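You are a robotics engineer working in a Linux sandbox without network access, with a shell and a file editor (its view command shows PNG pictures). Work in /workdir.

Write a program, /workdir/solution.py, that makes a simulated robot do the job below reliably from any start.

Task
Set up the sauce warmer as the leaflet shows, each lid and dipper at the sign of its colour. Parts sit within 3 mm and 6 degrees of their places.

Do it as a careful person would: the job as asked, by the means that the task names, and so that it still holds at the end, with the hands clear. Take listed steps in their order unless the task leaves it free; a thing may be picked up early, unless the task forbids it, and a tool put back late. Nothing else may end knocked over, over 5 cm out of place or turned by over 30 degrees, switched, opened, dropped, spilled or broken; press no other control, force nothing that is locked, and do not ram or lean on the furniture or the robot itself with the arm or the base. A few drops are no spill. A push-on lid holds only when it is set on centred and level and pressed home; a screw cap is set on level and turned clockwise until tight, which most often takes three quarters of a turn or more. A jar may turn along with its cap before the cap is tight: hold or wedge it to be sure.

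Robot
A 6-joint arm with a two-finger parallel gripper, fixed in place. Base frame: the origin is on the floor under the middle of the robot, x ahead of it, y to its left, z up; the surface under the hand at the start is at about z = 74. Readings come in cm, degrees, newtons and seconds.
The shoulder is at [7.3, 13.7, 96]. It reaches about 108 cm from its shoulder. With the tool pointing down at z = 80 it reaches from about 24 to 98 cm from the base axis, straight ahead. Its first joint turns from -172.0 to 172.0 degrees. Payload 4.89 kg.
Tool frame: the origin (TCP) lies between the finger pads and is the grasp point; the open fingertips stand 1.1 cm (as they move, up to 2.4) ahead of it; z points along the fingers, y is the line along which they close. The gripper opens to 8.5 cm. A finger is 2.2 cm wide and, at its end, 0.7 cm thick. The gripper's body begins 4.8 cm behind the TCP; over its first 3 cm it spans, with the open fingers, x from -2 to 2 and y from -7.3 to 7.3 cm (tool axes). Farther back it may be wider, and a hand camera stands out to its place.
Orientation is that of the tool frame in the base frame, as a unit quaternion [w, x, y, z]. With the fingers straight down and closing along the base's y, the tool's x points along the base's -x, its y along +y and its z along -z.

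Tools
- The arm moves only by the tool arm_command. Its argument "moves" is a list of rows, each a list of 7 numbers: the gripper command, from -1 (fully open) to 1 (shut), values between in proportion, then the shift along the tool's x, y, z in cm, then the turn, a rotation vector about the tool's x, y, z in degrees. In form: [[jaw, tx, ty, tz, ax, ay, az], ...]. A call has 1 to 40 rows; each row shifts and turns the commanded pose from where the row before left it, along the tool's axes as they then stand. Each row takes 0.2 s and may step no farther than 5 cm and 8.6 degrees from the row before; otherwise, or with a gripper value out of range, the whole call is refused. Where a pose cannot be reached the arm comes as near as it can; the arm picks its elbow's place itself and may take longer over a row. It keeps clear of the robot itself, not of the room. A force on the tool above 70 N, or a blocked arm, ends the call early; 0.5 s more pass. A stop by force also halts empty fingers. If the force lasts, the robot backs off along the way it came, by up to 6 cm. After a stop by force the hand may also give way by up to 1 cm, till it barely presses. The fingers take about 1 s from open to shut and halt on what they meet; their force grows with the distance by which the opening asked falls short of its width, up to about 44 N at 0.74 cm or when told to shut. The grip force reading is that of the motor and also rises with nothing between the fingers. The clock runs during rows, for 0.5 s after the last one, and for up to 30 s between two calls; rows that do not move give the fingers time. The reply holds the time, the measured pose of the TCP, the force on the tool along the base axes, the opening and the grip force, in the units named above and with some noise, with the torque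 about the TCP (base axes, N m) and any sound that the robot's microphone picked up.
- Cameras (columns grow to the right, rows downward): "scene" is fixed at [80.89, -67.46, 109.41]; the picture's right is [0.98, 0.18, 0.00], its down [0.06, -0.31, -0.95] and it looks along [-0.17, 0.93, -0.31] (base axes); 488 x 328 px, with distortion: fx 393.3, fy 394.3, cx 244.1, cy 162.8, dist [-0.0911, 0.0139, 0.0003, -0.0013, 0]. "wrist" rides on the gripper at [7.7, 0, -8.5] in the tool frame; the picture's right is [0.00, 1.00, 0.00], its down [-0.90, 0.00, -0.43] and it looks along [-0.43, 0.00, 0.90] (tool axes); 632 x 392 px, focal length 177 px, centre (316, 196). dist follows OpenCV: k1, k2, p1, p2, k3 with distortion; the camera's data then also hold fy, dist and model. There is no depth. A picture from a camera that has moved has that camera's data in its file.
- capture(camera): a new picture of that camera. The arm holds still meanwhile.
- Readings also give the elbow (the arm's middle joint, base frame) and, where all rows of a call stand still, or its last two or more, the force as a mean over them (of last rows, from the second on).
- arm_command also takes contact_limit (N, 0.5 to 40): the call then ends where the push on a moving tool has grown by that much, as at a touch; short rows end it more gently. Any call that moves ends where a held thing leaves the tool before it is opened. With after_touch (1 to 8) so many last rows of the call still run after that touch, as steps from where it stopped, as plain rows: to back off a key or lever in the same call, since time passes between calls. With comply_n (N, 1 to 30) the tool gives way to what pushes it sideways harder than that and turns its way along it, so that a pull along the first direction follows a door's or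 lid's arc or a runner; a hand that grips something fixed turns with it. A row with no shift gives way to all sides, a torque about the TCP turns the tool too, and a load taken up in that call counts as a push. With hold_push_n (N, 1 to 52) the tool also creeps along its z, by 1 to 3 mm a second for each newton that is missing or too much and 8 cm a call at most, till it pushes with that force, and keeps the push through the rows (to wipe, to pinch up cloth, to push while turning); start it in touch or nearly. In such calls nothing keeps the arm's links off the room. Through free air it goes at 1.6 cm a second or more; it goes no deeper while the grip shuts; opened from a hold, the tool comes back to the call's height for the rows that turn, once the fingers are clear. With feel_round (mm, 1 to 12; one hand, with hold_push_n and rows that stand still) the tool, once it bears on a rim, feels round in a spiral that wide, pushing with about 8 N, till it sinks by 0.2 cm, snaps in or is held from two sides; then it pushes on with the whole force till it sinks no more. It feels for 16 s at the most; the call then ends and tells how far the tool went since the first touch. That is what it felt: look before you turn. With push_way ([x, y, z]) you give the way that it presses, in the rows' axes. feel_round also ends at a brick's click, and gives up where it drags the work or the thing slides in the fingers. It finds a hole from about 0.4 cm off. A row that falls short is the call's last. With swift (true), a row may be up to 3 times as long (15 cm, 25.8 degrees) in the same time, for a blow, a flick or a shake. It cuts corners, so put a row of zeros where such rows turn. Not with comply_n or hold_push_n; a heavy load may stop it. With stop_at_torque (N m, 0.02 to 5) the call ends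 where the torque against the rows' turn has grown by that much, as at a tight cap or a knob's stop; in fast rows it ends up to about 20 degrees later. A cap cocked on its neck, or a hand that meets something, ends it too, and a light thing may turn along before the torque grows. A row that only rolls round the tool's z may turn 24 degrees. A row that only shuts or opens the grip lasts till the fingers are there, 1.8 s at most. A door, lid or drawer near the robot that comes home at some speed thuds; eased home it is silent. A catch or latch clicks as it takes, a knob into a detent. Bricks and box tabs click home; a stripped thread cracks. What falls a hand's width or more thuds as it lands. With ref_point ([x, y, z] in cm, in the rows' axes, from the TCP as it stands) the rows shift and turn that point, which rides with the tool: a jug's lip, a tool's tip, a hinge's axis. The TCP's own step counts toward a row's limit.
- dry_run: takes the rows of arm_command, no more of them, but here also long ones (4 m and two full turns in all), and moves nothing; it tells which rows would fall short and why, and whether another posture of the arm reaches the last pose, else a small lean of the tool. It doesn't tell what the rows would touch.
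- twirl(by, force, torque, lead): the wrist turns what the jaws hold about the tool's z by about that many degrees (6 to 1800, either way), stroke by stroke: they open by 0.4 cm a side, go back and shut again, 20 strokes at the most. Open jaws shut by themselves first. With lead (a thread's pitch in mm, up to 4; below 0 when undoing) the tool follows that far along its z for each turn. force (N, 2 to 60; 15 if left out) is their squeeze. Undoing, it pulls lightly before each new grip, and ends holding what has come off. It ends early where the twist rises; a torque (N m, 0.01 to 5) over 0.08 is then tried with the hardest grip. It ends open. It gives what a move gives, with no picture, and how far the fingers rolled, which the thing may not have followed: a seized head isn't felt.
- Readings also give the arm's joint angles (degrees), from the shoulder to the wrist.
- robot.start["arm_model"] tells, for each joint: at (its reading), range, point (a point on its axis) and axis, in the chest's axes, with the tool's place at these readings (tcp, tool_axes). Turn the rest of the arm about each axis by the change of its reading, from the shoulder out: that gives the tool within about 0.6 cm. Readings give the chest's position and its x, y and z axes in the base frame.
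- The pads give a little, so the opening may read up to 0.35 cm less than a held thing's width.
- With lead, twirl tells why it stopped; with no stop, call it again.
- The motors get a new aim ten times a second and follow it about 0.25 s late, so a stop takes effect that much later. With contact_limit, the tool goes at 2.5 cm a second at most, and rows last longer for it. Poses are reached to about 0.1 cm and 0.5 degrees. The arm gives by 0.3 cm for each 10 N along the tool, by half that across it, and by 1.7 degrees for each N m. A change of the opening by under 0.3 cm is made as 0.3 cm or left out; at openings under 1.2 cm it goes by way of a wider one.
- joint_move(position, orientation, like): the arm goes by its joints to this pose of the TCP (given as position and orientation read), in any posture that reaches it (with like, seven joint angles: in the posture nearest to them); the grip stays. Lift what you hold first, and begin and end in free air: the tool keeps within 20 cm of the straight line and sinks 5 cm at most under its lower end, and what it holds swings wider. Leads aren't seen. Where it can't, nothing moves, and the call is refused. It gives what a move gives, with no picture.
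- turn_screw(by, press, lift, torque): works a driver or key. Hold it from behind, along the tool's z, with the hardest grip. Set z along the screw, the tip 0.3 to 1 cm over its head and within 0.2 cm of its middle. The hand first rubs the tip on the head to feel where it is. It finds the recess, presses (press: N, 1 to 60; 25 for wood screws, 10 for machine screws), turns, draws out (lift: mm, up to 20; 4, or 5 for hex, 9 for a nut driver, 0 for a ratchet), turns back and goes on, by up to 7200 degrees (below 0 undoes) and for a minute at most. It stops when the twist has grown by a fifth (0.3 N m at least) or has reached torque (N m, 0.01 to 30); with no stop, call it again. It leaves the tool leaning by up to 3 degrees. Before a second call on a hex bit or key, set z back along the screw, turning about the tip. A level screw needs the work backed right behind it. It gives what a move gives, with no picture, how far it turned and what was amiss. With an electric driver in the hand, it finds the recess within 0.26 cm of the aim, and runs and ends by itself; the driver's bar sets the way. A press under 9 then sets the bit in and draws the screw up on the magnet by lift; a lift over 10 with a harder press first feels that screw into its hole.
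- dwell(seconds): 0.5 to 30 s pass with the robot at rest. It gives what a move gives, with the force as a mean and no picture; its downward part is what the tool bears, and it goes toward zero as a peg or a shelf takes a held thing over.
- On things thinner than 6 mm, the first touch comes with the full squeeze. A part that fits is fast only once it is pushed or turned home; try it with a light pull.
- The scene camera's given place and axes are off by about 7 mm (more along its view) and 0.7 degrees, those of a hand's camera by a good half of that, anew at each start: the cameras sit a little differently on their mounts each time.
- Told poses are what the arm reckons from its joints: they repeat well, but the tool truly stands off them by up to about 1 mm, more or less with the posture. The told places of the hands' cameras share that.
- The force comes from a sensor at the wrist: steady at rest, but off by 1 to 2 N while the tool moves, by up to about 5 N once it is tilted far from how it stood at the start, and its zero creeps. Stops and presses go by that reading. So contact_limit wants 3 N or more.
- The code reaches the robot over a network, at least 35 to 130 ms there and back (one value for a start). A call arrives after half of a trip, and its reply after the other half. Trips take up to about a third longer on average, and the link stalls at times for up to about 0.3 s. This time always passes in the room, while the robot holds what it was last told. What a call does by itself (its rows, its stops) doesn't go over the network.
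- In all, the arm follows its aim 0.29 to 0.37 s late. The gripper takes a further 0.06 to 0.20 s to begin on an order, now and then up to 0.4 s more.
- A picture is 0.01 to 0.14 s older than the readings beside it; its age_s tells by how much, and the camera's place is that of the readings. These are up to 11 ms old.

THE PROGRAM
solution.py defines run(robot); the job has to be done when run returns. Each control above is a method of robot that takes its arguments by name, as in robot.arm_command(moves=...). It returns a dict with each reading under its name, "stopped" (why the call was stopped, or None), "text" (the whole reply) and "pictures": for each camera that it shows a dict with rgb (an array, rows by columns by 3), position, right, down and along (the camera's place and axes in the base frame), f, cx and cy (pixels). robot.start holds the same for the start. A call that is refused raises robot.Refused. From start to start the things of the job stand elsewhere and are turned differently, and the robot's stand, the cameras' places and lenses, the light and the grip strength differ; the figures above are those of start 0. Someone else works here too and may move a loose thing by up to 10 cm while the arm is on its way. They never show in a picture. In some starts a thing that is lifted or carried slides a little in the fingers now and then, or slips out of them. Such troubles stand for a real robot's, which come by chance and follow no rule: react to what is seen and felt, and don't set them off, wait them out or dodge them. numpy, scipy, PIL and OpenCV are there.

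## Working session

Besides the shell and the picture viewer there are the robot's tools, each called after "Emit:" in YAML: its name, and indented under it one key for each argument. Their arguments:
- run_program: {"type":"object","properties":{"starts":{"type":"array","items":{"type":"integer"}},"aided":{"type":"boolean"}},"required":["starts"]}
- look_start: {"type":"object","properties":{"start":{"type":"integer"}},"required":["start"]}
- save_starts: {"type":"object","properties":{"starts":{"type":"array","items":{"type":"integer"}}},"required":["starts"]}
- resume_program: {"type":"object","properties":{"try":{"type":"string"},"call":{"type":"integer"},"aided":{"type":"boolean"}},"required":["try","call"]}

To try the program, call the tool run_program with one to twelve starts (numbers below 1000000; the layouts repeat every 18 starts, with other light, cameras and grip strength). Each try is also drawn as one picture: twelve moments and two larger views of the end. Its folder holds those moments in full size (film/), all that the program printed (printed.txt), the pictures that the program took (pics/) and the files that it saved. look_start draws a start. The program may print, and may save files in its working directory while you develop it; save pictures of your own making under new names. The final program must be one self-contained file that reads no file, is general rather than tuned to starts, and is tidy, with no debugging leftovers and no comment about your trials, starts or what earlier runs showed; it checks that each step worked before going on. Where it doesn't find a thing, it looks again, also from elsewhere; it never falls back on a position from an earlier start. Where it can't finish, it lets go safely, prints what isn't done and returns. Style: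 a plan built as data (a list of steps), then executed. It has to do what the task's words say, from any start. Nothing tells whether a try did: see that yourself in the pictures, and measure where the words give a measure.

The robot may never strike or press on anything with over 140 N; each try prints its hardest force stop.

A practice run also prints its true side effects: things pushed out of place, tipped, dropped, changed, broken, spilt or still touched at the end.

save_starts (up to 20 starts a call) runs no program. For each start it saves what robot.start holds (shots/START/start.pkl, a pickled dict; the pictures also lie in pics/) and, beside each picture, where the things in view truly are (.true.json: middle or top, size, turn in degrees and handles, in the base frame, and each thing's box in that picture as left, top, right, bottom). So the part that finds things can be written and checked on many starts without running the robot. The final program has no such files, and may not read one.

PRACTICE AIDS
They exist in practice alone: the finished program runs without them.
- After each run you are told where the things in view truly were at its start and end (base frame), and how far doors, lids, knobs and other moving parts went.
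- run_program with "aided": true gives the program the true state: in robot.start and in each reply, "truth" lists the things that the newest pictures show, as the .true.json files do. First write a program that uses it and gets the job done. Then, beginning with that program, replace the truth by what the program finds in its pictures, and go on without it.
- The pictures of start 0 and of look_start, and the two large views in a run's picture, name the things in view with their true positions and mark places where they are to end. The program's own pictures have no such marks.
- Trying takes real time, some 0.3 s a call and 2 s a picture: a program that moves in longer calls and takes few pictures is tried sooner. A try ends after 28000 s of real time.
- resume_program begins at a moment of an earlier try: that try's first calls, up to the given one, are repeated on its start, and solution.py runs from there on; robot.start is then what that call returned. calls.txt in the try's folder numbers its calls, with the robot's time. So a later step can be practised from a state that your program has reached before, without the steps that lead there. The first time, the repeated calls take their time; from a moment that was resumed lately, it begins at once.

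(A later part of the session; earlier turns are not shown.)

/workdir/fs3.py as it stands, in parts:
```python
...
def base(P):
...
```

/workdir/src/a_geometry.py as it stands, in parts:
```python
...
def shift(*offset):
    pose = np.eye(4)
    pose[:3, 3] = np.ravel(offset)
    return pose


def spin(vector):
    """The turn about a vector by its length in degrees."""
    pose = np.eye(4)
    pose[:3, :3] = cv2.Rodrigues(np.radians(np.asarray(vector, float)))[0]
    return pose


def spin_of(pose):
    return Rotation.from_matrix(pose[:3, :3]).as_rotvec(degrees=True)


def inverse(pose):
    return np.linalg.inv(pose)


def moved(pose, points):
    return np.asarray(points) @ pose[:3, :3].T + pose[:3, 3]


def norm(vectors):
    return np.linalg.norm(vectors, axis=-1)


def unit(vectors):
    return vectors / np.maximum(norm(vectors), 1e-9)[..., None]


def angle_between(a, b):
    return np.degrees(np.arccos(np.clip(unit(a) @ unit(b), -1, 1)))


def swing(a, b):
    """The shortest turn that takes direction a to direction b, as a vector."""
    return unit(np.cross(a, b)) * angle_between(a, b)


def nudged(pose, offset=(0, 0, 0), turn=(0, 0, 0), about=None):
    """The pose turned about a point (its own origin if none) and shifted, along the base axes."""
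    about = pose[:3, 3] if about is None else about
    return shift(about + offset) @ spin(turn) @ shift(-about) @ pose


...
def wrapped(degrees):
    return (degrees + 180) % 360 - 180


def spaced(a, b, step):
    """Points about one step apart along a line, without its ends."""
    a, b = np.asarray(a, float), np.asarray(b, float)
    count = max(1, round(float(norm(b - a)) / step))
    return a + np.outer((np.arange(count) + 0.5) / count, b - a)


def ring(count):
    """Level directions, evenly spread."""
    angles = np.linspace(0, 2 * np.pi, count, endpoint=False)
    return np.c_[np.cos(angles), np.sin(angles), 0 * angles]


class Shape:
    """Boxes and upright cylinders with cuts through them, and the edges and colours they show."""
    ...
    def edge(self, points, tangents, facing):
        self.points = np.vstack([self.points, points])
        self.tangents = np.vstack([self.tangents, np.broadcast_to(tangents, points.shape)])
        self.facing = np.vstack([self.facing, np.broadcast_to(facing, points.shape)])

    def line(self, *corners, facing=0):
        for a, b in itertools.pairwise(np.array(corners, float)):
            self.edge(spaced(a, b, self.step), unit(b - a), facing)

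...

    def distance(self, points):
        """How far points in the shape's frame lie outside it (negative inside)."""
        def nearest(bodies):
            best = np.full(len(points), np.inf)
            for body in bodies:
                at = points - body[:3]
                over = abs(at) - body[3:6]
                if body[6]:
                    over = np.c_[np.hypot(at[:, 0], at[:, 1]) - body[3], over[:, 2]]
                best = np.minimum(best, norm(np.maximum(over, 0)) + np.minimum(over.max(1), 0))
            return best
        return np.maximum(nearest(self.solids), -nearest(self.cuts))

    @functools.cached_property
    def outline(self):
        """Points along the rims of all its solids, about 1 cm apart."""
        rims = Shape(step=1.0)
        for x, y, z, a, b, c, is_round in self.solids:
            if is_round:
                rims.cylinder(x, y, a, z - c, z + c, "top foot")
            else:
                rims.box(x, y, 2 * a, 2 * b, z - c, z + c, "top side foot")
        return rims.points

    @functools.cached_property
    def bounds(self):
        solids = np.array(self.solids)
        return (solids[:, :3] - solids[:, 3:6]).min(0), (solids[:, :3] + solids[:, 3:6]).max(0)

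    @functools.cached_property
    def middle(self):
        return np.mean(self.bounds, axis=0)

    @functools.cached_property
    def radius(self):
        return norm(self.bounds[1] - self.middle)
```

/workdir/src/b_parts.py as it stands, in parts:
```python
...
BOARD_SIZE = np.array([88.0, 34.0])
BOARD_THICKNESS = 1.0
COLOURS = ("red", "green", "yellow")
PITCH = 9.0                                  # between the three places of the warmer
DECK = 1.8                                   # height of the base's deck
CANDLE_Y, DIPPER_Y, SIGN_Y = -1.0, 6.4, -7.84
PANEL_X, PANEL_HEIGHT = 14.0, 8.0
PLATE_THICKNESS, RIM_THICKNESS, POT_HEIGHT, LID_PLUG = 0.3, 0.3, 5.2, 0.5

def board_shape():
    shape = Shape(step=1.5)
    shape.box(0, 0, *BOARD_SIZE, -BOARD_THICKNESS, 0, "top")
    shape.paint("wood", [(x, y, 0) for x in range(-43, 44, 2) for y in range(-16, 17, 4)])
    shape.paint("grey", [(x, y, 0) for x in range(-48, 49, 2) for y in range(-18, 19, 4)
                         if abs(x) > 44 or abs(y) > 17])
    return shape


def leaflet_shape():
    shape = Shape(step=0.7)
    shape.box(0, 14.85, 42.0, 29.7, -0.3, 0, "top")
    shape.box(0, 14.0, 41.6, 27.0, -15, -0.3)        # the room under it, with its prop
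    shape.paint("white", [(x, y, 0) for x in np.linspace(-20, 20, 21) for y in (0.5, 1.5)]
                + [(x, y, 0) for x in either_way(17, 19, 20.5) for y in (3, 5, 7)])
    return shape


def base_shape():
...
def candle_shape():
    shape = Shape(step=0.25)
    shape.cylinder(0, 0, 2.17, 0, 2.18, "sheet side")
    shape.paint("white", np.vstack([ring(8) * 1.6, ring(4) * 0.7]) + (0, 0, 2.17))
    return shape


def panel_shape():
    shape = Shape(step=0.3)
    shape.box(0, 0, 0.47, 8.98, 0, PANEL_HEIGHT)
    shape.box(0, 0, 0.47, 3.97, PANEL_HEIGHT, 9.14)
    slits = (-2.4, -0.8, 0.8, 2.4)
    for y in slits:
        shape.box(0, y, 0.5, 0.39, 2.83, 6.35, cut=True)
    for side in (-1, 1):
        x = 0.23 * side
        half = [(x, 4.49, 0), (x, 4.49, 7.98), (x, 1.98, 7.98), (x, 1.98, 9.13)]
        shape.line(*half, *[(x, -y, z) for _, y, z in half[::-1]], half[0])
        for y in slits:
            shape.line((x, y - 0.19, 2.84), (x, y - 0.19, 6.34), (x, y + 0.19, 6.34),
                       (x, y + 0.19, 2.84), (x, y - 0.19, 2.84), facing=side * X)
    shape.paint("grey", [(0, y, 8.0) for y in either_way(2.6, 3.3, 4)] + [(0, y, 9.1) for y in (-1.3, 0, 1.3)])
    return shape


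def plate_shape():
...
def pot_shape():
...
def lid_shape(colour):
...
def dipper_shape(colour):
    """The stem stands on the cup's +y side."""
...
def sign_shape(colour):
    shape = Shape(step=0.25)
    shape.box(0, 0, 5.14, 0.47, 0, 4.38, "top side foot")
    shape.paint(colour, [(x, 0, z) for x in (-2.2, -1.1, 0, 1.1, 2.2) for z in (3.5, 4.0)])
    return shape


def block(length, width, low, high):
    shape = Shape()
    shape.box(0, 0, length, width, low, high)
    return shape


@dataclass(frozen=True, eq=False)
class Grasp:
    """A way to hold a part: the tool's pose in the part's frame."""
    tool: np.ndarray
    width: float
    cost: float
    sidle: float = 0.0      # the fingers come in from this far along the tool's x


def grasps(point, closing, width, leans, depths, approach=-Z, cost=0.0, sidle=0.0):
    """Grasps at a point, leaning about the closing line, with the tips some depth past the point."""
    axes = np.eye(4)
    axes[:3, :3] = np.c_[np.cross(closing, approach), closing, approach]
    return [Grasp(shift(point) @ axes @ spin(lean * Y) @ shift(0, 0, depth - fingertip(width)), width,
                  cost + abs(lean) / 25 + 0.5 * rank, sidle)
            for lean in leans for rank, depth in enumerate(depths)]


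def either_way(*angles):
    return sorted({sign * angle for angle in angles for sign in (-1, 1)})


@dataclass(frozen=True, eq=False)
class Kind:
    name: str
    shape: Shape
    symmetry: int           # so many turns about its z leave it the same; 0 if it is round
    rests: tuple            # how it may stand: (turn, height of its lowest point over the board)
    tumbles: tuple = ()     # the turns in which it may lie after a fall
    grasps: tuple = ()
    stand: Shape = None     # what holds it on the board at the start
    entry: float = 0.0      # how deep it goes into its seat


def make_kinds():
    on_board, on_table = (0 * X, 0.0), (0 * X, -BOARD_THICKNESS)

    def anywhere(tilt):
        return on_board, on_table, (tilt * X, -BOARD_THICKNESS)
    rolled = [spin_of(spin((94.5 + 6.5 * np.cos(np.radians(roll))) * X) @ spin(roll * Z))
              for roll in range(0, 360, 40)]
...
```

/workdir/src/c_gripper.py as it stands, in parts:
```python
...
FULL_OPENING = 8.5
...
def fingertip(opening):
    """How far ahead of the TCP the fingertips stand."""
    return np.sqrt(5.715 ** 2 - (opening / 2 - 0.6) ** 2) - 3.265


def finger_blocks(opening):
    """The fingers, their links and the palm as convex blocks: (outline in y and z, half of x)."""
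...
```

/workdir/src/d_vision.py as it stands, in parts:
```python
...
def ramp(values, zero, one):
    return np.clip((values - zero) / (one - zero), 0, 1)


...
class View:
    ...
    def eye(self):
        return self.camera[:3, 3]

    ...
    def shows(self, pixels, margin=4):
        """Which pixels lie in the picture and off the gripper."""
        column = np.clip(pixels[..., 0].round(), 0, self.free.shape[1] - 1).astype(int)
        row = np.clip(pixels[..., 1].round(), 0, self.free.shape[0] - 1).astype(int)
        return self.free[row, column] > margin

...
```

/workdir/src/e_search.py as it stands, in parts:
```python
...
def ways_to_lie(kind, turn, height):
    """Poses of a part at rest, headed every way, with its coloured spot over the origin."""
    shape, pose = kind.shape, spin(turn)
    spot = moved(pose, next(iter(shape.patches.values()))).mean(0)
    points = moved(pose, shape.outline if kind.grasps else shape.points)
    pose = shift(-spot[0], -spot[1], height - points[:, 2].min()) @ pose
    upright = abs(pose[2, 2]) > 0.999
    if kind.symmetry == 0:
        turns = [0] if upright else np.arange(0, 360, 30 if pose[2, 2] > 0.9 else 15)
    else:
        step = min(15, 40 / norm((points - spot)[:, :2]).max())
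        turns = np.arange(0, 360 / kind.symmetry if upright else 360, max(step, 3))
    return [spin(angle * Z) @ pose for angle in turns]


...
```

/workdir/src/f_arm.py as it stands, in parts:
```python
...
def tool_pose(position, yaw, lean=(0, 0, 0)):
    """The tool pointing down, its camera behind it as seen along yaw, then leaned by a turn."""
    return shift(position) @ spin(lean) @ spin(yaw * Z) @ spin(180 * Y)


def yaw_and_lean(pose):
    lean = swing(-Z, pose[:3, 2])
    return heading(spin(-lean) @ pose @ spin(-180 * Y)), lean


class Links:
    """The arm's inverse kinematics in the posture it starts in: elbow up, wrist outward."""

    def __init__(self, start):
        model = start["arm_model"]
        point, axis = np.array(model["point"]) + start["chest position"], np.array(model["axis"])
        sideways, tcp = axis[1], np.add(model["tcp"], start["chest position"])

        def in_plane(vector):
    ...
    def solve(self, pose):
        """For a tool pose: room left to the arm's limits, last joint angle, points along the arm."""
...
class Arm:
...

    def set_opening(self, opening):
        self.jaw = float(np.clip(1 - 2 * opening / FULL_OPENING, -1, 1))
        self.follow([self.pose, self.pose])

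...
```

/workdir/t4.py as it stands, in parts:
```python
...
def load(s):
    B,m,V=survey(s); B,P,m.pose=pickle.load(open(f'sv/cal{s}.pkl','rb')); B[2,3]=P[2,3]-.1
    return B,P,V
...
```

```bash
cd /workdir; python3 - <<'E'
s=open('src/a_geometry.py').read()
a=s.index('    def distance(self, points):'); b=s.index('    @functools.cached_property\n    def outline')
s=s[:a]+'''    def distance(self, points):
        """How far points in the shape's frame lie outside it (negative inside)."""
        def nearest(bodies, bore):
            bodies = np.array(bodies)
            at, is_round = points[:, None] - bodies[:, :3], bodies[:, 6] > 0
            x, y, z = np.moveaxis(abs(at) - bodies[:, 3:6], -1, 0)
            x = np.where(is_round, np.hypot(at[..., 0], at[..., 1]) - bodies[:, 3], x)
            over = np.stack([x, np.where(is_round, -np.inf, y), z - bore * is_round])
            return (np.sqrt((np.maximum(over, 0) ** 2).sum(0)) + np.minimum(over.max(0), 0)).min(1)
        outside = nearest(self.solids, 0)
        return np.maximum(outside, -nearest(self.cuts, 2.0)) if self.cuts else outside

'''+s[b:]
s=s.replace('''def angle_between(a, b):''','''def cross(a, b):
    """The cross product of two single vectors (much quicker than numpy's for these)."""
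    return np.array([a[1] * b[2] - a[2] * b[1], a[2] * b[0] - a[0] * b[2], a[0] * b[1] - a[1] * b[0]])


def angle_between(a, b):''')
s=s.replace("return unit(np.cross(a, b)) * angle_between(a, b)","return unit(cross(a, b)) * angle_between(a, b)")
s=s.replace('''def spaced(a, b, step):''','''def gap(pose, goal):
    """How far two poses lie apart, in cm and in degrees."""
    return norm(pose[:3, 3] - goal[:3, 3]), norm(spin_of(inverse(pose) @ goal))


def spaced(a, b, step):''')
open('src/a_geometry.py','w').write(s)

s=open('src/b_parts.py').read()
s=s.replace('''
    shape.box(0, 14.0, 41.6, 27.0, -15, -0.3)        # the room under it, with its prop''','')
s=s.replace('''def block(length, width, low, high):
    shape = Shape()
    shape.box(0, 0, length, width, low, high)
    return shape
''','''def blocks(*boxes):
    shape = Shape()
    for box in boxes:
        shape.box(*box)
    return shape
''')
s=s.replace('''shape.line(*half, *[(x, -y, z) for _, y, z in half[::-1]], half[0])
''','''shape.line(*half, *[(x, -y, z) for _, y, z in half[::-1]], half[0])
        for _, y, z in half:
            shape.edge(np.array([(x, side * y, z) for x in (-0.1, 0.1)]), X, 0)
''')
a=s.index('@dataclass(frozen=True, eq=False)\nclass Grasp')
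s=s[:a]+'''@dataclass(frozen=True, eq=False)
class Grasp:
    """A way to hold a part: the tool's pose in the part's frame."""
    tool: np.ndarray
    width: float
    cost: float
    sidle: float = 0.0      # the fingers come in from this far along the tool's x

    @property
    def opening(self):
        return min(self.width + 1.2, FULL_OPENING)


def grasps(points, closings, width, leans, depths, cost=0.0, sidles=(0.0,)):
    """Grasps from above, leaning about the closing line, with the tips some depth past a point."""
    result = []
    for point, closing, lean, sidle in itertools.product(points, closings, leans, sidles):
        axes = np.eye(4)
        axes[:3, :3] = np.c_[cross(Z, closing), closing, -Z]
        result += [Grasp(shift(point) @ axes @ spin(lean * Y) @ shift(0, 0, depth - fingertip(width)),
                         width, cost + abs(lean) / 50 + 0.7 * rank, sidle)
                   for rank, depth in enumerate(depths)]
    return result


@dataclass(frozen=True, eq=False)
class Kind:
    name: str
    shape: Shape
    symmetry: int           # so many turns about its z leave it the same; 0 if it is round
    rests: tuple            # how it may stand: (turn, height of its lowest point over the board)
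    tumbles: tuple = ()     # the turns in which it may lie after a fall
    grasps: tuple = ()
    stand: Shape = None     # what holds it up at the start
    entry: float = 0.0      # how deep it goes into its seat
    drop: float = 0.0       # how far over its seat the fingers have to let it go

    def equivalents(self, pose):
        """The poses that are the same as one, for all that shows."""
        return [pose @ spin(turn * Z) for turn in range(0, 360, 360 // (self.symmetry or 24))]


def make_kinds():
    on_board, on_table = (0 * X, 0.0), (0 * X, -BOARD_THICKNESS)

    def anywhere(tilt):
        return on_board, on_table, (tilt * X, -BOARD_THICKNESS)
    rolled = [spin_of(spin((94.5 + 6.5 * np.cos(np.radians(roll))) * X) @ spin(roll * Z))
              for roll in range(0, 360, 40)]
    both_x, both_y, bridges = (X, -X), (Y, -Y), either_way(PITCH / 2)
    kinds = [
        Kind("leaflet", leaflet_shape(), 1, ((60 * X, -0.7),), stand=blocks((0, 14, 41.6, 27, -15, -0.3))),
        Kind("base", base_shape(), 1, (on_board,)),
        Kind("plate", plate_shape(), 2, ((0 * X, 1.7),), (0 * X,),
             grasps([(x, 0, 0.15) for x in bridges], both_x, 1.95, either_way(0, 15), (1.2,)),
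             blocks(*[(x, 0, 0.6, 11, -1.7, 0) for x in bridges]), entry=1.2),
        Kind("pot", pot_shape(), 0, anywhere(15), (180 * X, 97 * X),
             grasps([(0, 0, 5.05)], [Y], 8.3, either_way(0, 12, 24), (0.8,), sidles=(-3, 3)),
             entry=4.9, drop=0.9),
        Kind("candle", candle_shape(), 0, anywhere(19), (180 * X, 90 * X),
             grasps([(0, 0, 1.75)], [Y], 4.38, either_way(0, 12, 24, 36, 48, 60), (0.8, 0.45)), entry=0.6),
        *(Kind(f"{colour} lid", lid_shape(colour), 0, anywhere(15), (141 * X, 180 * X),
               grasps([(0, 0, 2.4)], [Y], 2.2, either_way(0, 12, 24, 36, 48), (1.15, 0.7)), entry=0.5)
          for colour in COLOURS),
        *(Kind(f"{colour} sign", sign_shape(colour), 2, (on_board,), (90 * X,),
               grasps([(0, 0, 3.4)], both_x, 5.2, either_way(0, 12, 24, 36, 48), (1.4, 0.9)),
               blocks((0, 0, 6.1, 1.3, 0, 1.25)), entry=1.2)
          for colour in COLOURS),
        *(Kind(f"{colour} dipper", dipper_shape(colour), 1, (on_board, on_table), rolled,
               grasps([(0, 1.5, 12.2)], both_y, 1.2, either_way(0, 15, 30, 45, 60), (1.5,))
               + grasps([(0, 1.5, 12.2)], both_x, 1.6, either_way(0, 15, 30, 45, 60), (1.5,))
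               + grasps([(0, 0, 1.8)], ring(12), 3.6, either_way(60, 75, 90, 105, 120), (0.9,), cost=1),
               entry=1.2)
          for colour in COLOURS),
        Kind("panel", panel_shape(), 2, (on_board,), (90 * Y,),
             grasps([(0, 0, 8.0)], both_x, 0.5, either_way(0, 15, 30, 45), (1.5,))
             + grasps([(0, y, 7.0) for y in either_way(2.8)], both_x, 0.5, either_way(0, 15, 30, 45), (1.5,),
                      cost=1),
             blocks((0, 0, 1.3, 9.9, 0, 1.6)), entry=2.2)]
    return {kind.name: kind for kind in kinds}


'''
s=s.replace('''def board_shape():''','''def either_way(*values):
    return sorted({sign * value for value in values for sign in (-1, 1)})


def board_shape():''')
open('src/b_parts.py','w').write(s)

s=open('src/e_search.py').read()
s=s.replace("shape.outline if kind.grasps else shape.points","shape.outline")
open('src/e_search.py','w').write(s)

s=open('src/c_gripper.py').read().rstrip()+'''


@functools.cache
def hand_balls(opening):
    """Small balls all over the gripper, its camera and the wrist: rows of x, y, z and radius."""
    balls = []
    for outline, half in finger_blocks(opening):
        fine = half < 1.2
        step, radius = (0.55, 0.0) if fine else (1.2, 0.2)
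        rim = np.vstack([np.vstack([a, spaced(a, b, step)])
                         for a, b in itertools.pairwise(outline + outline[:1])])
        sides = np.linspace(-half, half, 3)
        balls += [(x, y, z, radius) for x in sides for y, z in rim]
        balls += [(x, *np.mean(outline, axis=0), radius) for x in sides]
    balls += [(0, 0, z, 4.0) for z in (-14, -17, -20)] + [(x, y, -11, 0.8) for x, y, _ in 3.2 * ring(12)]
    balls += [(-4.3, y, z, 1.3) for y in (-0.9, 0.9) for z in (-9.6, -11.4)]
    balls += [(8.4, 0, -10.2, 2.1), (6.5, 0, -11.5, 1.5), (4.5, 0, -12.5, 1.5)]
    return np.array(balls)


'''
open('src/c_gripper.py','w').write(s)

s=open('src/f_arm.py').read()
s=s.replace("np.cross(","cross(")
open('src/f_arm.py','w').write(s)
E
cat > src/g_world.py <<'E'
# ---------------------------------------------------------------------------------- planning

AMPLE = 3.0         # clearances beyond this are not told apart
BACK_OFF = 6.0      # from here, along its axis, the tool goes straight in to a grasp
HOVER = 1.0         # a part is lined up this far over the mouth of its seat
LINK_RADIUS = 6.0


@dataclass(eq=False)
class Thing:
    kind: Kind
    pose: np.ndarray
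    place: np.ndarray = None        # where it sits in the frame of the warmer's base, once it does

    @property
    def middle(self):
        return moved(self.pose, self.kind.shape.middle)


@dataclass(frozen=True, eq=False)
class Transfer:
    """A part's pose and its goal, each turned as suits the grasp."""
    cost: float
    thing: Thing
    grasp: Grasp
    source: np.ndarray
    goal: np.ndarray


def raised(pose, by):
    return shift(0, 0, by) @ pose


def way_in(tool, grasp):
    """The corners of the tool's way to a grasp."""
    beside = tool @ shift(grasp.sidle, 0, 0)
    return [beside @ shift(0, 0, -BACK_OFF), beside, tool]


def clearance(balls, bodies):
    """The least distance from balls (rows of x, y, z, radius) to (shape, pose) bodies."""
    least = AMPLE
    low, high = (balls[:, :3] - balls[:, 3:]).min(0), (balls[:, :3] + balls[:, 3:]).max(0)
    for shape, pose in bodies:
        middle = moved(pose, shape.middle)
        if norm(middle - np.clip(middle, low, high)) < shape.radius + least:
            local = (balls[:, :3] - pose[:3, 3]) @ pose[:3, :3]
            near = np.maximum(shape.bounds[0] - local, local - shape.bounds[1]).max(1) < least + balls[:, 3]
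            if near.any():
                least = min(least, (shape.distance(local[near]) - balls[near, 3]).min())
    return least


def placed(balls, poses):
    return np.vstack([np.c_[moved(pose, balls[:, :3]), balls[:, 3]] for pose in poses])


class World:
    """What stands where, and the grasps and routes that keep clear of it."""

    def __init__(self, links):
        self.links, self.board, self.things, self.stands = links, None, [], []
        self.furniture = [(blocks((0, 0, 34, 27, 0, 80), (6, 0, 17, 17, 80, 104)), np.eye(4))]

    def bodies(self, *but):
        return [(thing.kind.shape, thing.pose) for thing in self.things if thing not in but] + self.stands

    def obstacles(self, *but):
        return self.bodies(*but) + self.furniture

    def hand_clearance(self, poses, opening, bodies, load=None):
        """The clearance of the hand, of a (shape, pose) load in it and of the arm at tool poses."""
        solved = [self.links.solve(pose) for pose in poses]
        if min(room for room, _, _ in solved) < 0:
            return -1.0
        balls = hand_balls(round(opening, 1))
        if load:
            balls = np.vstack([balls, np.insert(moved(load[1], load[0].outline), 3, 0.1, axis=1)])
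        links = np.insert(np.vstack([points for _, _, points in solved]), 3, LINK_RADIUS, axis=1)
        return min(clearance(placed(balls, poses), bodies), clearance(links, bodies[:-1]))

    def cheapest(self, poses, grasp, clear, near, limit):
        """(cost, pose) for the pose of a part at which a grasp is best, or None."""
        roll_now, ranked, best = self.links.solve(near)[1], [], None
        for pose in poses:
            tool = pose @ grasp.tool
            room, roll, _ = self.links.solve(tool)
            lean = angle_between(tool[:3, 2], -Z)
            if room > 0 and lean < 70:
                ranked.append((lean / 50 + ramp(room, 4, 0) + abs(roll - roll_now) / 500, pose))
        for cost, pose in sorted(ranked, key=lambda pair: pair[0]):
            if cost >= limit:
                break
            room = clear(pose)
            cost += 5 * ramp(room, 1.3, 0) ** 2
            if room > 0.12 and cost < limit:
                limit, best = cost, (cost, pose)
        return best

    def pick_clearance(self, thing, grasp, pose):
        tool, own = pose @ grasp.tool, [(thing.kind.shape, pose)]
        far, beside, _ = way_in(tool, grasp)
        way = [tool, beside, beside @ shift(0, 0, -2), beside @ shift(0, 0, -4), far]
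        if clearance(placed(hand_balls(round(grasp.opening, 1)), way), own) < min(
                0.15, (grasp.opening - grasp.width) / 4):
            return -1.0
        way += [raised(start, by) for start in (far, tool) for by in (3, 7)]
        return self.hand_clearance(way, grasp.opening, self.obstacles(thing))

    def place_clearance(self, thing, grasp, goal):
        tool = raised(goal @ grasp.tool, thing.kind.drop)
        way = [tool @ shift(0, 0, -by) for by in (0, 2, 4, BACK_OFF)] + [raised(tool, by) for by in (2, 5, 9)]
        allowance = 1.0 if thing.kind.drop else 0.0     # these fingertips end just over the plate
        return min(self.hand_clearance(way[:1], grasp.opening, self.obstacles(thing)) * (1 + 5 * allowance),
                   self.hand_clearance(way[1:], grasp.opening, self.obstacles(thing)))

    def best_goal(self, thing, grasp, goals, near, limit=np.inf):
        return self.cheapest(goals, grasp, functools.partial(self.place_clearance, thing, grasp), near, limit)

    def transfer(self, thing, goals, near, tried=()):
        """The best way to take a part to one of some poses, or None; tried grasps come last."""
        best, limit, sources = None, np.inf, thing.kind.equivalents(thing.pose)
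        costs = {grasp: grasp.cost + 1.5 * tried.count(grasp) for grasp in thing.kind.grasps}
        for grasp, cost in sorted(costs.items(), key=lambda pair: pair[1]):
            pick = cost < limit and self.cheapest(
                sources, grasp, functools.partial(self.pick_clearance, thing, grasp), near, limit - cost)
            put = pick and self.best_goal(thing, grasp, goals, pick[1] @ grasp.tool, limit - cost - pick[0])
            if put:
                limit = cost + pick[0] + put[0]
                best = Transfer(limit, thing, grasp, pick[1], put[1])
        return best

    def free_spots(self, thing):
        """Places on the board with room round them, those in easy reach first."""
        spots, bodies = [], self.bodies(thing)
        for x, y in itertools.product(range(-36, 37, 3), range(-11, 12, 3)):
            spot = self.board @ shift(x, y, 0)
            room = min(11, *(shape.distance(moved(inverse(pose), [spot[:3, 3] + Z]))[0]
                             for shape, pose in bodies))
            reach = norm((spot[:3, 3] - self.links.shoulder)[:2])
            spots.append((abs(reach - 60) / 8 + abs(y) / 8 - room, spot))
        chosen = []
        for _, spot in sorted(spots, key=lambda pair: pair[0]):
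            if len(chosen) < 3 and all(gap(spot, other)[0] > 10 for other in chosen):
                chosen.append(spot)
        return chosen

    def resting_poses(self, thing, turn, spot):
        """Poses, headed every way, in which a part can lie at a spot without touching anything."""
        shape, pose = thing.kind.shape, spin(turn)
        pose = shift(-moved(pose, shape.middle) * (1, 1, 0) - moved(pose, shape.outline)[:, 2].min() * Z) @ pose
        poses = [spot @ spin(yaw * Z) @ pose for yaw in range(0, 360, 20)]
        return [pose for pose in poses
                if clearance(np.insert(moved(pose, shape.outline), 3, 0, axis=1), self.bodies(thing)) > 1.5
                and (abs(moved(inverse(self.board) @ pose, shape.outline)[:, :2]) < BOARD_SIZE / 2 - 1).all()]

    def detour(self, thing, near, tried=()):
        """A transfer to a free spot, where a part stands more upright or is easier to stand up."""
        kind, tilt = thing.kind, angle_between(thing.pose[:3, 2], Z)
        for spot in self.free_spots(thing):
            for turn in [0 * X] + [turn for turn in kind.tumbles if 0 < norm(turn) < tilt - 45]:
                transfer = self.transfer(thing, self.resting_poses(thing, turn, spot), near, tried)
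                if transfer:
                    return transfer
            upright, pose = self.resting_poses(thing, 0 * X, spot), thing.pose
            goals = []
            for goal in self.resting_poses(thing, spin_of(inverse(self.board) @ pose), spot)[::2]:
                thing.pose = goal
                onward = self.transfer(thing, upright[::2], near)
                goals += [(onward.cost, goal)] if onward else []
            thing.pose = pose
            for slack in (0.5, np.inf):
                transfer = goals and self.transfer(
                    thing, [goal for cost, goal in goals if cost < min(goals, key=lambda g: g[0])[0] + slack],
                    near, tried)
                if transfer:
                    return transfer
        return None

    def traverse(self, start, goal, curved):
        """Poses a row apart; the wrist turns the way in which its last joint has room."""
        ends = np.array([start[:3, 3], goal[:3, 3]]) - self.links.shoulder
        bearings, radii = np.degrees(np.arctan2(ends[:, 1], ends[:, 0])), norm(ends[:, :2])
        (yaw, lean), (last_yaw, last_lean) = yaw_and_lean(start), yaw_and_lean(goal)
        turn = bearings[1] - bearings[0] - (self.links.solve(goal)[1] - self.links.solve(start)[1])
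        turn += wrapped(last_yaw - yaw - turn)
        length = norm(ends[1] - ends[0]) * (1.3 if curved else 1)
        count = int(max(length / 3.5, (abs(turn) + norm(last_lean - lean)) / 7.5)) + 1
        poses = []
        for part in np.arange(1, count + 1) / count:
            mix = np.array([1 - part, part])
            at = moved(spin(mix @ bearings * Z), (mix @ radii, 0, mix @ ends[:, 2])) if curved else mix @ ends
            poses.append(tool_pose(at + self.links.shoulder, yaw + part * turn, mix @ [lean, last_lean]))
        return poses

    def route(self, start, goal, opening, bodies, load=None):
        """Poses that lead up, across and down to a goal, as low as is clear; or None."""
        margin, floor = 1.5 if load else 2.5, max(start[2, 3], goal[2, 3])
        for height, curved in itertools.product(floor + np.arange(0, 36, 2.5), (False, True)):
            first, last = (raised(pose, height - pose[2, 3]) for pose in (start, goal))
            across = self.traverse(first, last, curved)
            if all(self.hand_clearance(across[k::4], opening, bodies, load) > margin
                   for k in range(min(4, len(across)))):
                return [*line(start, first), first, *across, last, *line(last, goal), goal]
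        return None


E
python3 - <<'E'
s=open('/workdir/src/f_arm.py').read()
a=s.index('    def line(self'); b=s.index('    def set_opening')
s=s[:a]+s[b:]
s=s.replace('''class Links:''','''def line(start, goal, step=3.0):
    """Poses along a straight move, a step apart at most."""
    offset, turn = goal[:3, 3] - start[:3, 3], spin_of(goal @ inverse(start))
    count = int(max(norm(offset) / step, norm(turn) / min(7.5, 4 * step))) + 1
    return [nudged(start, offset * k / count, turn * k / count) for k in range(1, count + 1)]


class Links:''')
open('/workdir/src/f_arm.py','w').write(s)
E
cat > src/p_plan.py <<'E'
# -------------------------------------------------------------------------------------- plan

@dataclass(frozen=True, eq=False)
class Step:
    """One part to put in its place, given in the frame of the warmer's base."""
    name: str
    kind: str
    place: np.ndarray
    onto: tuple = ()        # the steps whose parts carry this one; without any, the base does


def make_plan():
    """The leaflet's steps. Seen from the signs, its colours run yellow, green, red."""
    places = (("left", -PITCH, "yellow"), ("middle", 0, "green"), ("right", PITCH, "red"))
    plate_top = DECK + PANEL_HEIGHT + PLATE_THICKNESS
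    pot_top = plate_top + RIM_THICKNESS
    return [
        *(Step(f"{side} candle", "candle", shift(x, CANDLE_Y, DECK)) for side, x, _ in places),
        Step("left panel", "panel", shift(-PANEL_X, CANDLE_Y, DECK)),
        Step("right panel", "panel", shift(PANEL_X, CANDLE_Y, DECK)),
        Step("top plate", "plate", shift(0, CANDLE_Y, DECK + PANEL_HEIGHT), ("left panel", "right panel")),
        *(Step(f"{side} pot", "pot", shift(x, CANDLE_Y, pot_top - POT_HEIGHT), ("top plate",))
          for side, x, _ in places),
        *(Step(f"{colour} lid", f"{colour} lid", shift(x, CANDLE_Y, pot_top - LID_PLUG), (f"{side} pot",))
          for side, x, colour in places),
        *(Step(f"{colour} dipper", f"{colour} dipper", shift(x, DIPPER_Y, DECK)) for _, x, colour in places),
        *(Step(f"{colour} sign", f"{colour} sign", shift(x, SIGN_Y, DECK)) for _, x, colour in places)]


E
cat > t7.py <<'E'
from t4 import *
def make_world(s):
    st=pickle.load(open(f'shots/{s}/start.pkl','rb')); W=World(Links(st)); B,P,m=pickle.load(open(f'sv/cal{s}.pkl','rb')); B[2,3]=P[2,3]-.1; W.board=B
    W.furniture.insert(0,(blocks((0,0,88,34,-1,0),(0,20,146,79,-5,-1),(0,62,200,8,-5,80)),B))
    W.things=[Thing(kinds['base'],P)]
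    for n,p in pickle.load(open(f'sv/found{s}.pkl','rb')):
        W.things.append(Thing(kinds[n],p))
        if kinds[n].stand: W.stands.append((kinds[n].stand,p))
    return W,P
if __name__=='__main__':
  for s in map(int,sys.argv[1:]):
    W,P=make_world(s); near=tool_pose((50,0,110),0); out=''; t0=time.time()
    for step in make_plan():
        t=time.time(); k=kinds[step.kind]; goals=k.equivalents(P@step.place)
        C=[th for th in W.things if th.kind is k and th.place is None]; out+=f' |{step.name}'
        for att in range(4):
            T=[x for x in (W.transfer(th,goals,near) for th in C) if x]; fin=bool(T)
            T=min(T,key=lambda x:x.cost) if T else W.detour(C[0],near)
            if not T: out+=' NONE'; break
            g=T.grasp; a,b=T.source@g.tool,T.goal@g.tool
            r1=W.route(near,way_in(a,g)[0],g.opening,W.obstacles()); r2=W.route(raised(a,3),raised(b,k.entry+1),g.width,W.obstacles(T.thing),(k.shape,inverse(g.tool)))
            c1,c2=W.pick_clearance(T.thing,g,T.source),W.place_clearance(T.thing,g,T.goal)
            if T.cost>2.2 or not fin or not r1 or not r2: out+=f"{'' if fin else ' DETOUR'} c{T.cost:.1f} w{g.width} lean {angle_between(a[:3,2],-Z):.0f}/{angle_between(b[:3,2],-Z):.0f} clr {c1:.1f}/{c2:.1f}{'' if r1 else ' NOR1'}{'' if r2 else ' NOR2'}"
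            T.thing.pose=T.goal; near=b@shift(0,0,-6)
            if fin: T.thing.place=step.place; break
        if time.time()-t>4: out+=f'[{time.time()-t:.0f}s]'
    print(s,f'{time.time()-t0:.0f}s',' '.join(x for x in out.split('|') if any(c.isdigit() for c in x) or 'NONE' in x),flush=True)
E
(python3 t7.py 0 1 > v/o1 2>&1 &  python3 t7.py 14 3 > v/o2 2>&1; wait); cat v/o1 v/o2
```

```text
0 24s left candle[7s]  middle candle[5s]  right candle c2.3 w4.38 lean 7/12 clr 1.3/0.8  yellow dipper DETOUR c3.7 w3.6 lean 3/3 clr 1.1/0.9 DETOUR c8.2 w3.6 lean 28/60 clr 0.5/0.5 
1 21s left candle[6s]  right candle c7.4 w4.38 lean 29/48 clr 1.0/0.3  yellow dipper DETOUR c7.4 w3.6 lean 28/60 clr 0.7/0.5  yellow sign c2.9 w5.2 lean 13/12 clr 1.3/0.9 
14 16s left candle[5s]  yellow lid c1.0 w2.2 lean 1/0 clr 1.3/0.9 NOR1  green lid c5.1 w2.2 lean 49/48 clr 1.1/0.9 
3 18s green lid c2.4 w2.2 lean 18/24 clr 1.2/0.9  yellow dipper DETOUR c5.6 w3.6 lean 5/5 clr 0.5/0.8 DETOUR c8.0 w3.6 lean 27/60 clr 0.5/0.5[6s] 
```

```bash
cd /workdir && ls -la . src && cat build.sh && wc -l src/*
```

```text
.:
total 168
drwxr-xr-x 10 agent agent  4096 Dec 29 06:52 .
drwxr-xr-x 22 root  root   4096 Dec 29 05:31 ..
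drwxr-xr-x  2 agent agent  4096 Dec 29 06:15 __pycache__
-rw-r--r--  1 agent agent  2360 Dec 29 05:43 ba.py
-rwxr-xr-x  1 agent agent   205 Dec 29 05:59 build.sh
-rw-r--r--  1 agent agent  1882 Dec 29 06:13 dev.py
-rw-r--r--  1 agent agent  1774 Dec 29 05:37 explib.py
-rw-r--r--  1 agent agent  4468 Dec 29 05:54 fitshape.py
-rw-r--r--  1 agent agent  3044 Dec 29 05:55 fs2.py
-rw-r--r--  1 agent agent  1427 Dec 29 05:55 fs3.py
-rw-r--r--  1 agent agent  1496 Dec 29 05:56 fs4.py
-rw-r--r--  1 agent agent     0 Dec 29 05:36 head.py
-rw-r--r--  1 agent agent   541 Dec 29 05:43 mm.py
-rw-r--r--  1 agent agent   466 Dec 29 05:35 mont.py
-rw-r--r--  1 agent agent   515 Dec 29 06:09 mont2.py
-rw-r--r--  1 agent agent  1271 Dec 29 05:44 ortho.py
drwxr-xr-x  2 agent agent  4096 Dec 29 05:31 pics
drwxr-xr-x 27 agent agent  4096 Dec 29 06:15 runs
drwxr-xr-x 20 agent agent  4096 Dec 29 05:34 shots
-rw-r--r--  1 agent agent 39663 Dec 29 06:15 solution.py
drwxr-xr-x  2 agent agent  4096 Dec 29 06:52 src
drwxr-xr-x  3 agent agent  4096 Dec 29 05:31 start0
drwxr-xr-x  2 agent agent  4096 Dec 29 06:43 sv
-rw-r--r--  1 agent agent   606 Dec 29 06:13 t1.py
-rw-r--r--  1 agent agent   710 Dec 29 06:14 t2.py
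-rw-r--r--  1 agent agent  1159 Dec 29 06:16 t3.py
-rw-r--r--  1 agent agent  2211 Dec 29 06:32 t4.py
-rw-r--r--  1 agent agent   929 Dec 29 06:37 t5.py
-rw-r--r--  1 agent agent  1156 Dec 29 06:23 t6.py
-rw-r--r--  1 agent agent  1928 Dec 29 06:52 t7.py
-rw-r--r--  1 agent agent   257 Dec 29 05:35 up.py
drwxr-xr-x  2 agent agent  4096 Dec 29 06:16 v

src:
total 84
drwxr-xr-x  2 agent agent  4096 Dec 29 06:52 .
drwxr-xr-x 10 agent agent  4096 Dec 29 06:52 ..
-rw-r--r--  1 agent agent  9448 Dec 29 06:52 a_geometry.py
-rw-r--r--  1 agent agent  9684 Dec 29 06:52 b_parts.py
-rw-r--r--  1 agent agent  2178 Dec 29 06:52 c_gripper.py
-rw-r--r--  1 agent agent  7042 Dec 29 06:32 d_vision.py
-rw-r--r--  1 agent agent 10310 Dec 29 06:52 e_search.py
-rw-r--r--  1 agent agent  4509 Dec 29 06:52 f_arm.py
-rw-r--r--  1 agent agent 10404 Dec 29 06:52 g_world.py
-rw-r--r--  1 agent agent  1513 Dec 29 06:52 p_plan.py
-rw-r--r--  1 agent agent  1511 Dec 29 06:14 t_survey.py
#!/bin/bash
# build.sh [extra files]: concatenates src/[a-s]_*.py and the extras into solution.py
cd /workdir; cat src/[a-s]_*.py "$@" > solution.py; python3 -m py_compile solution.py && wc -l solution.py
  233 src/a_geometry.py
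  219 src/b_parts.py
   44 src/c_gripper.py
  145 src/d_vision.py
  195 src/e_search.py
  100 src/f_arm.py
  207 src/g_world.py
   29 src/p_plan.py
   28 src/t_survey.py
 1200 total
```

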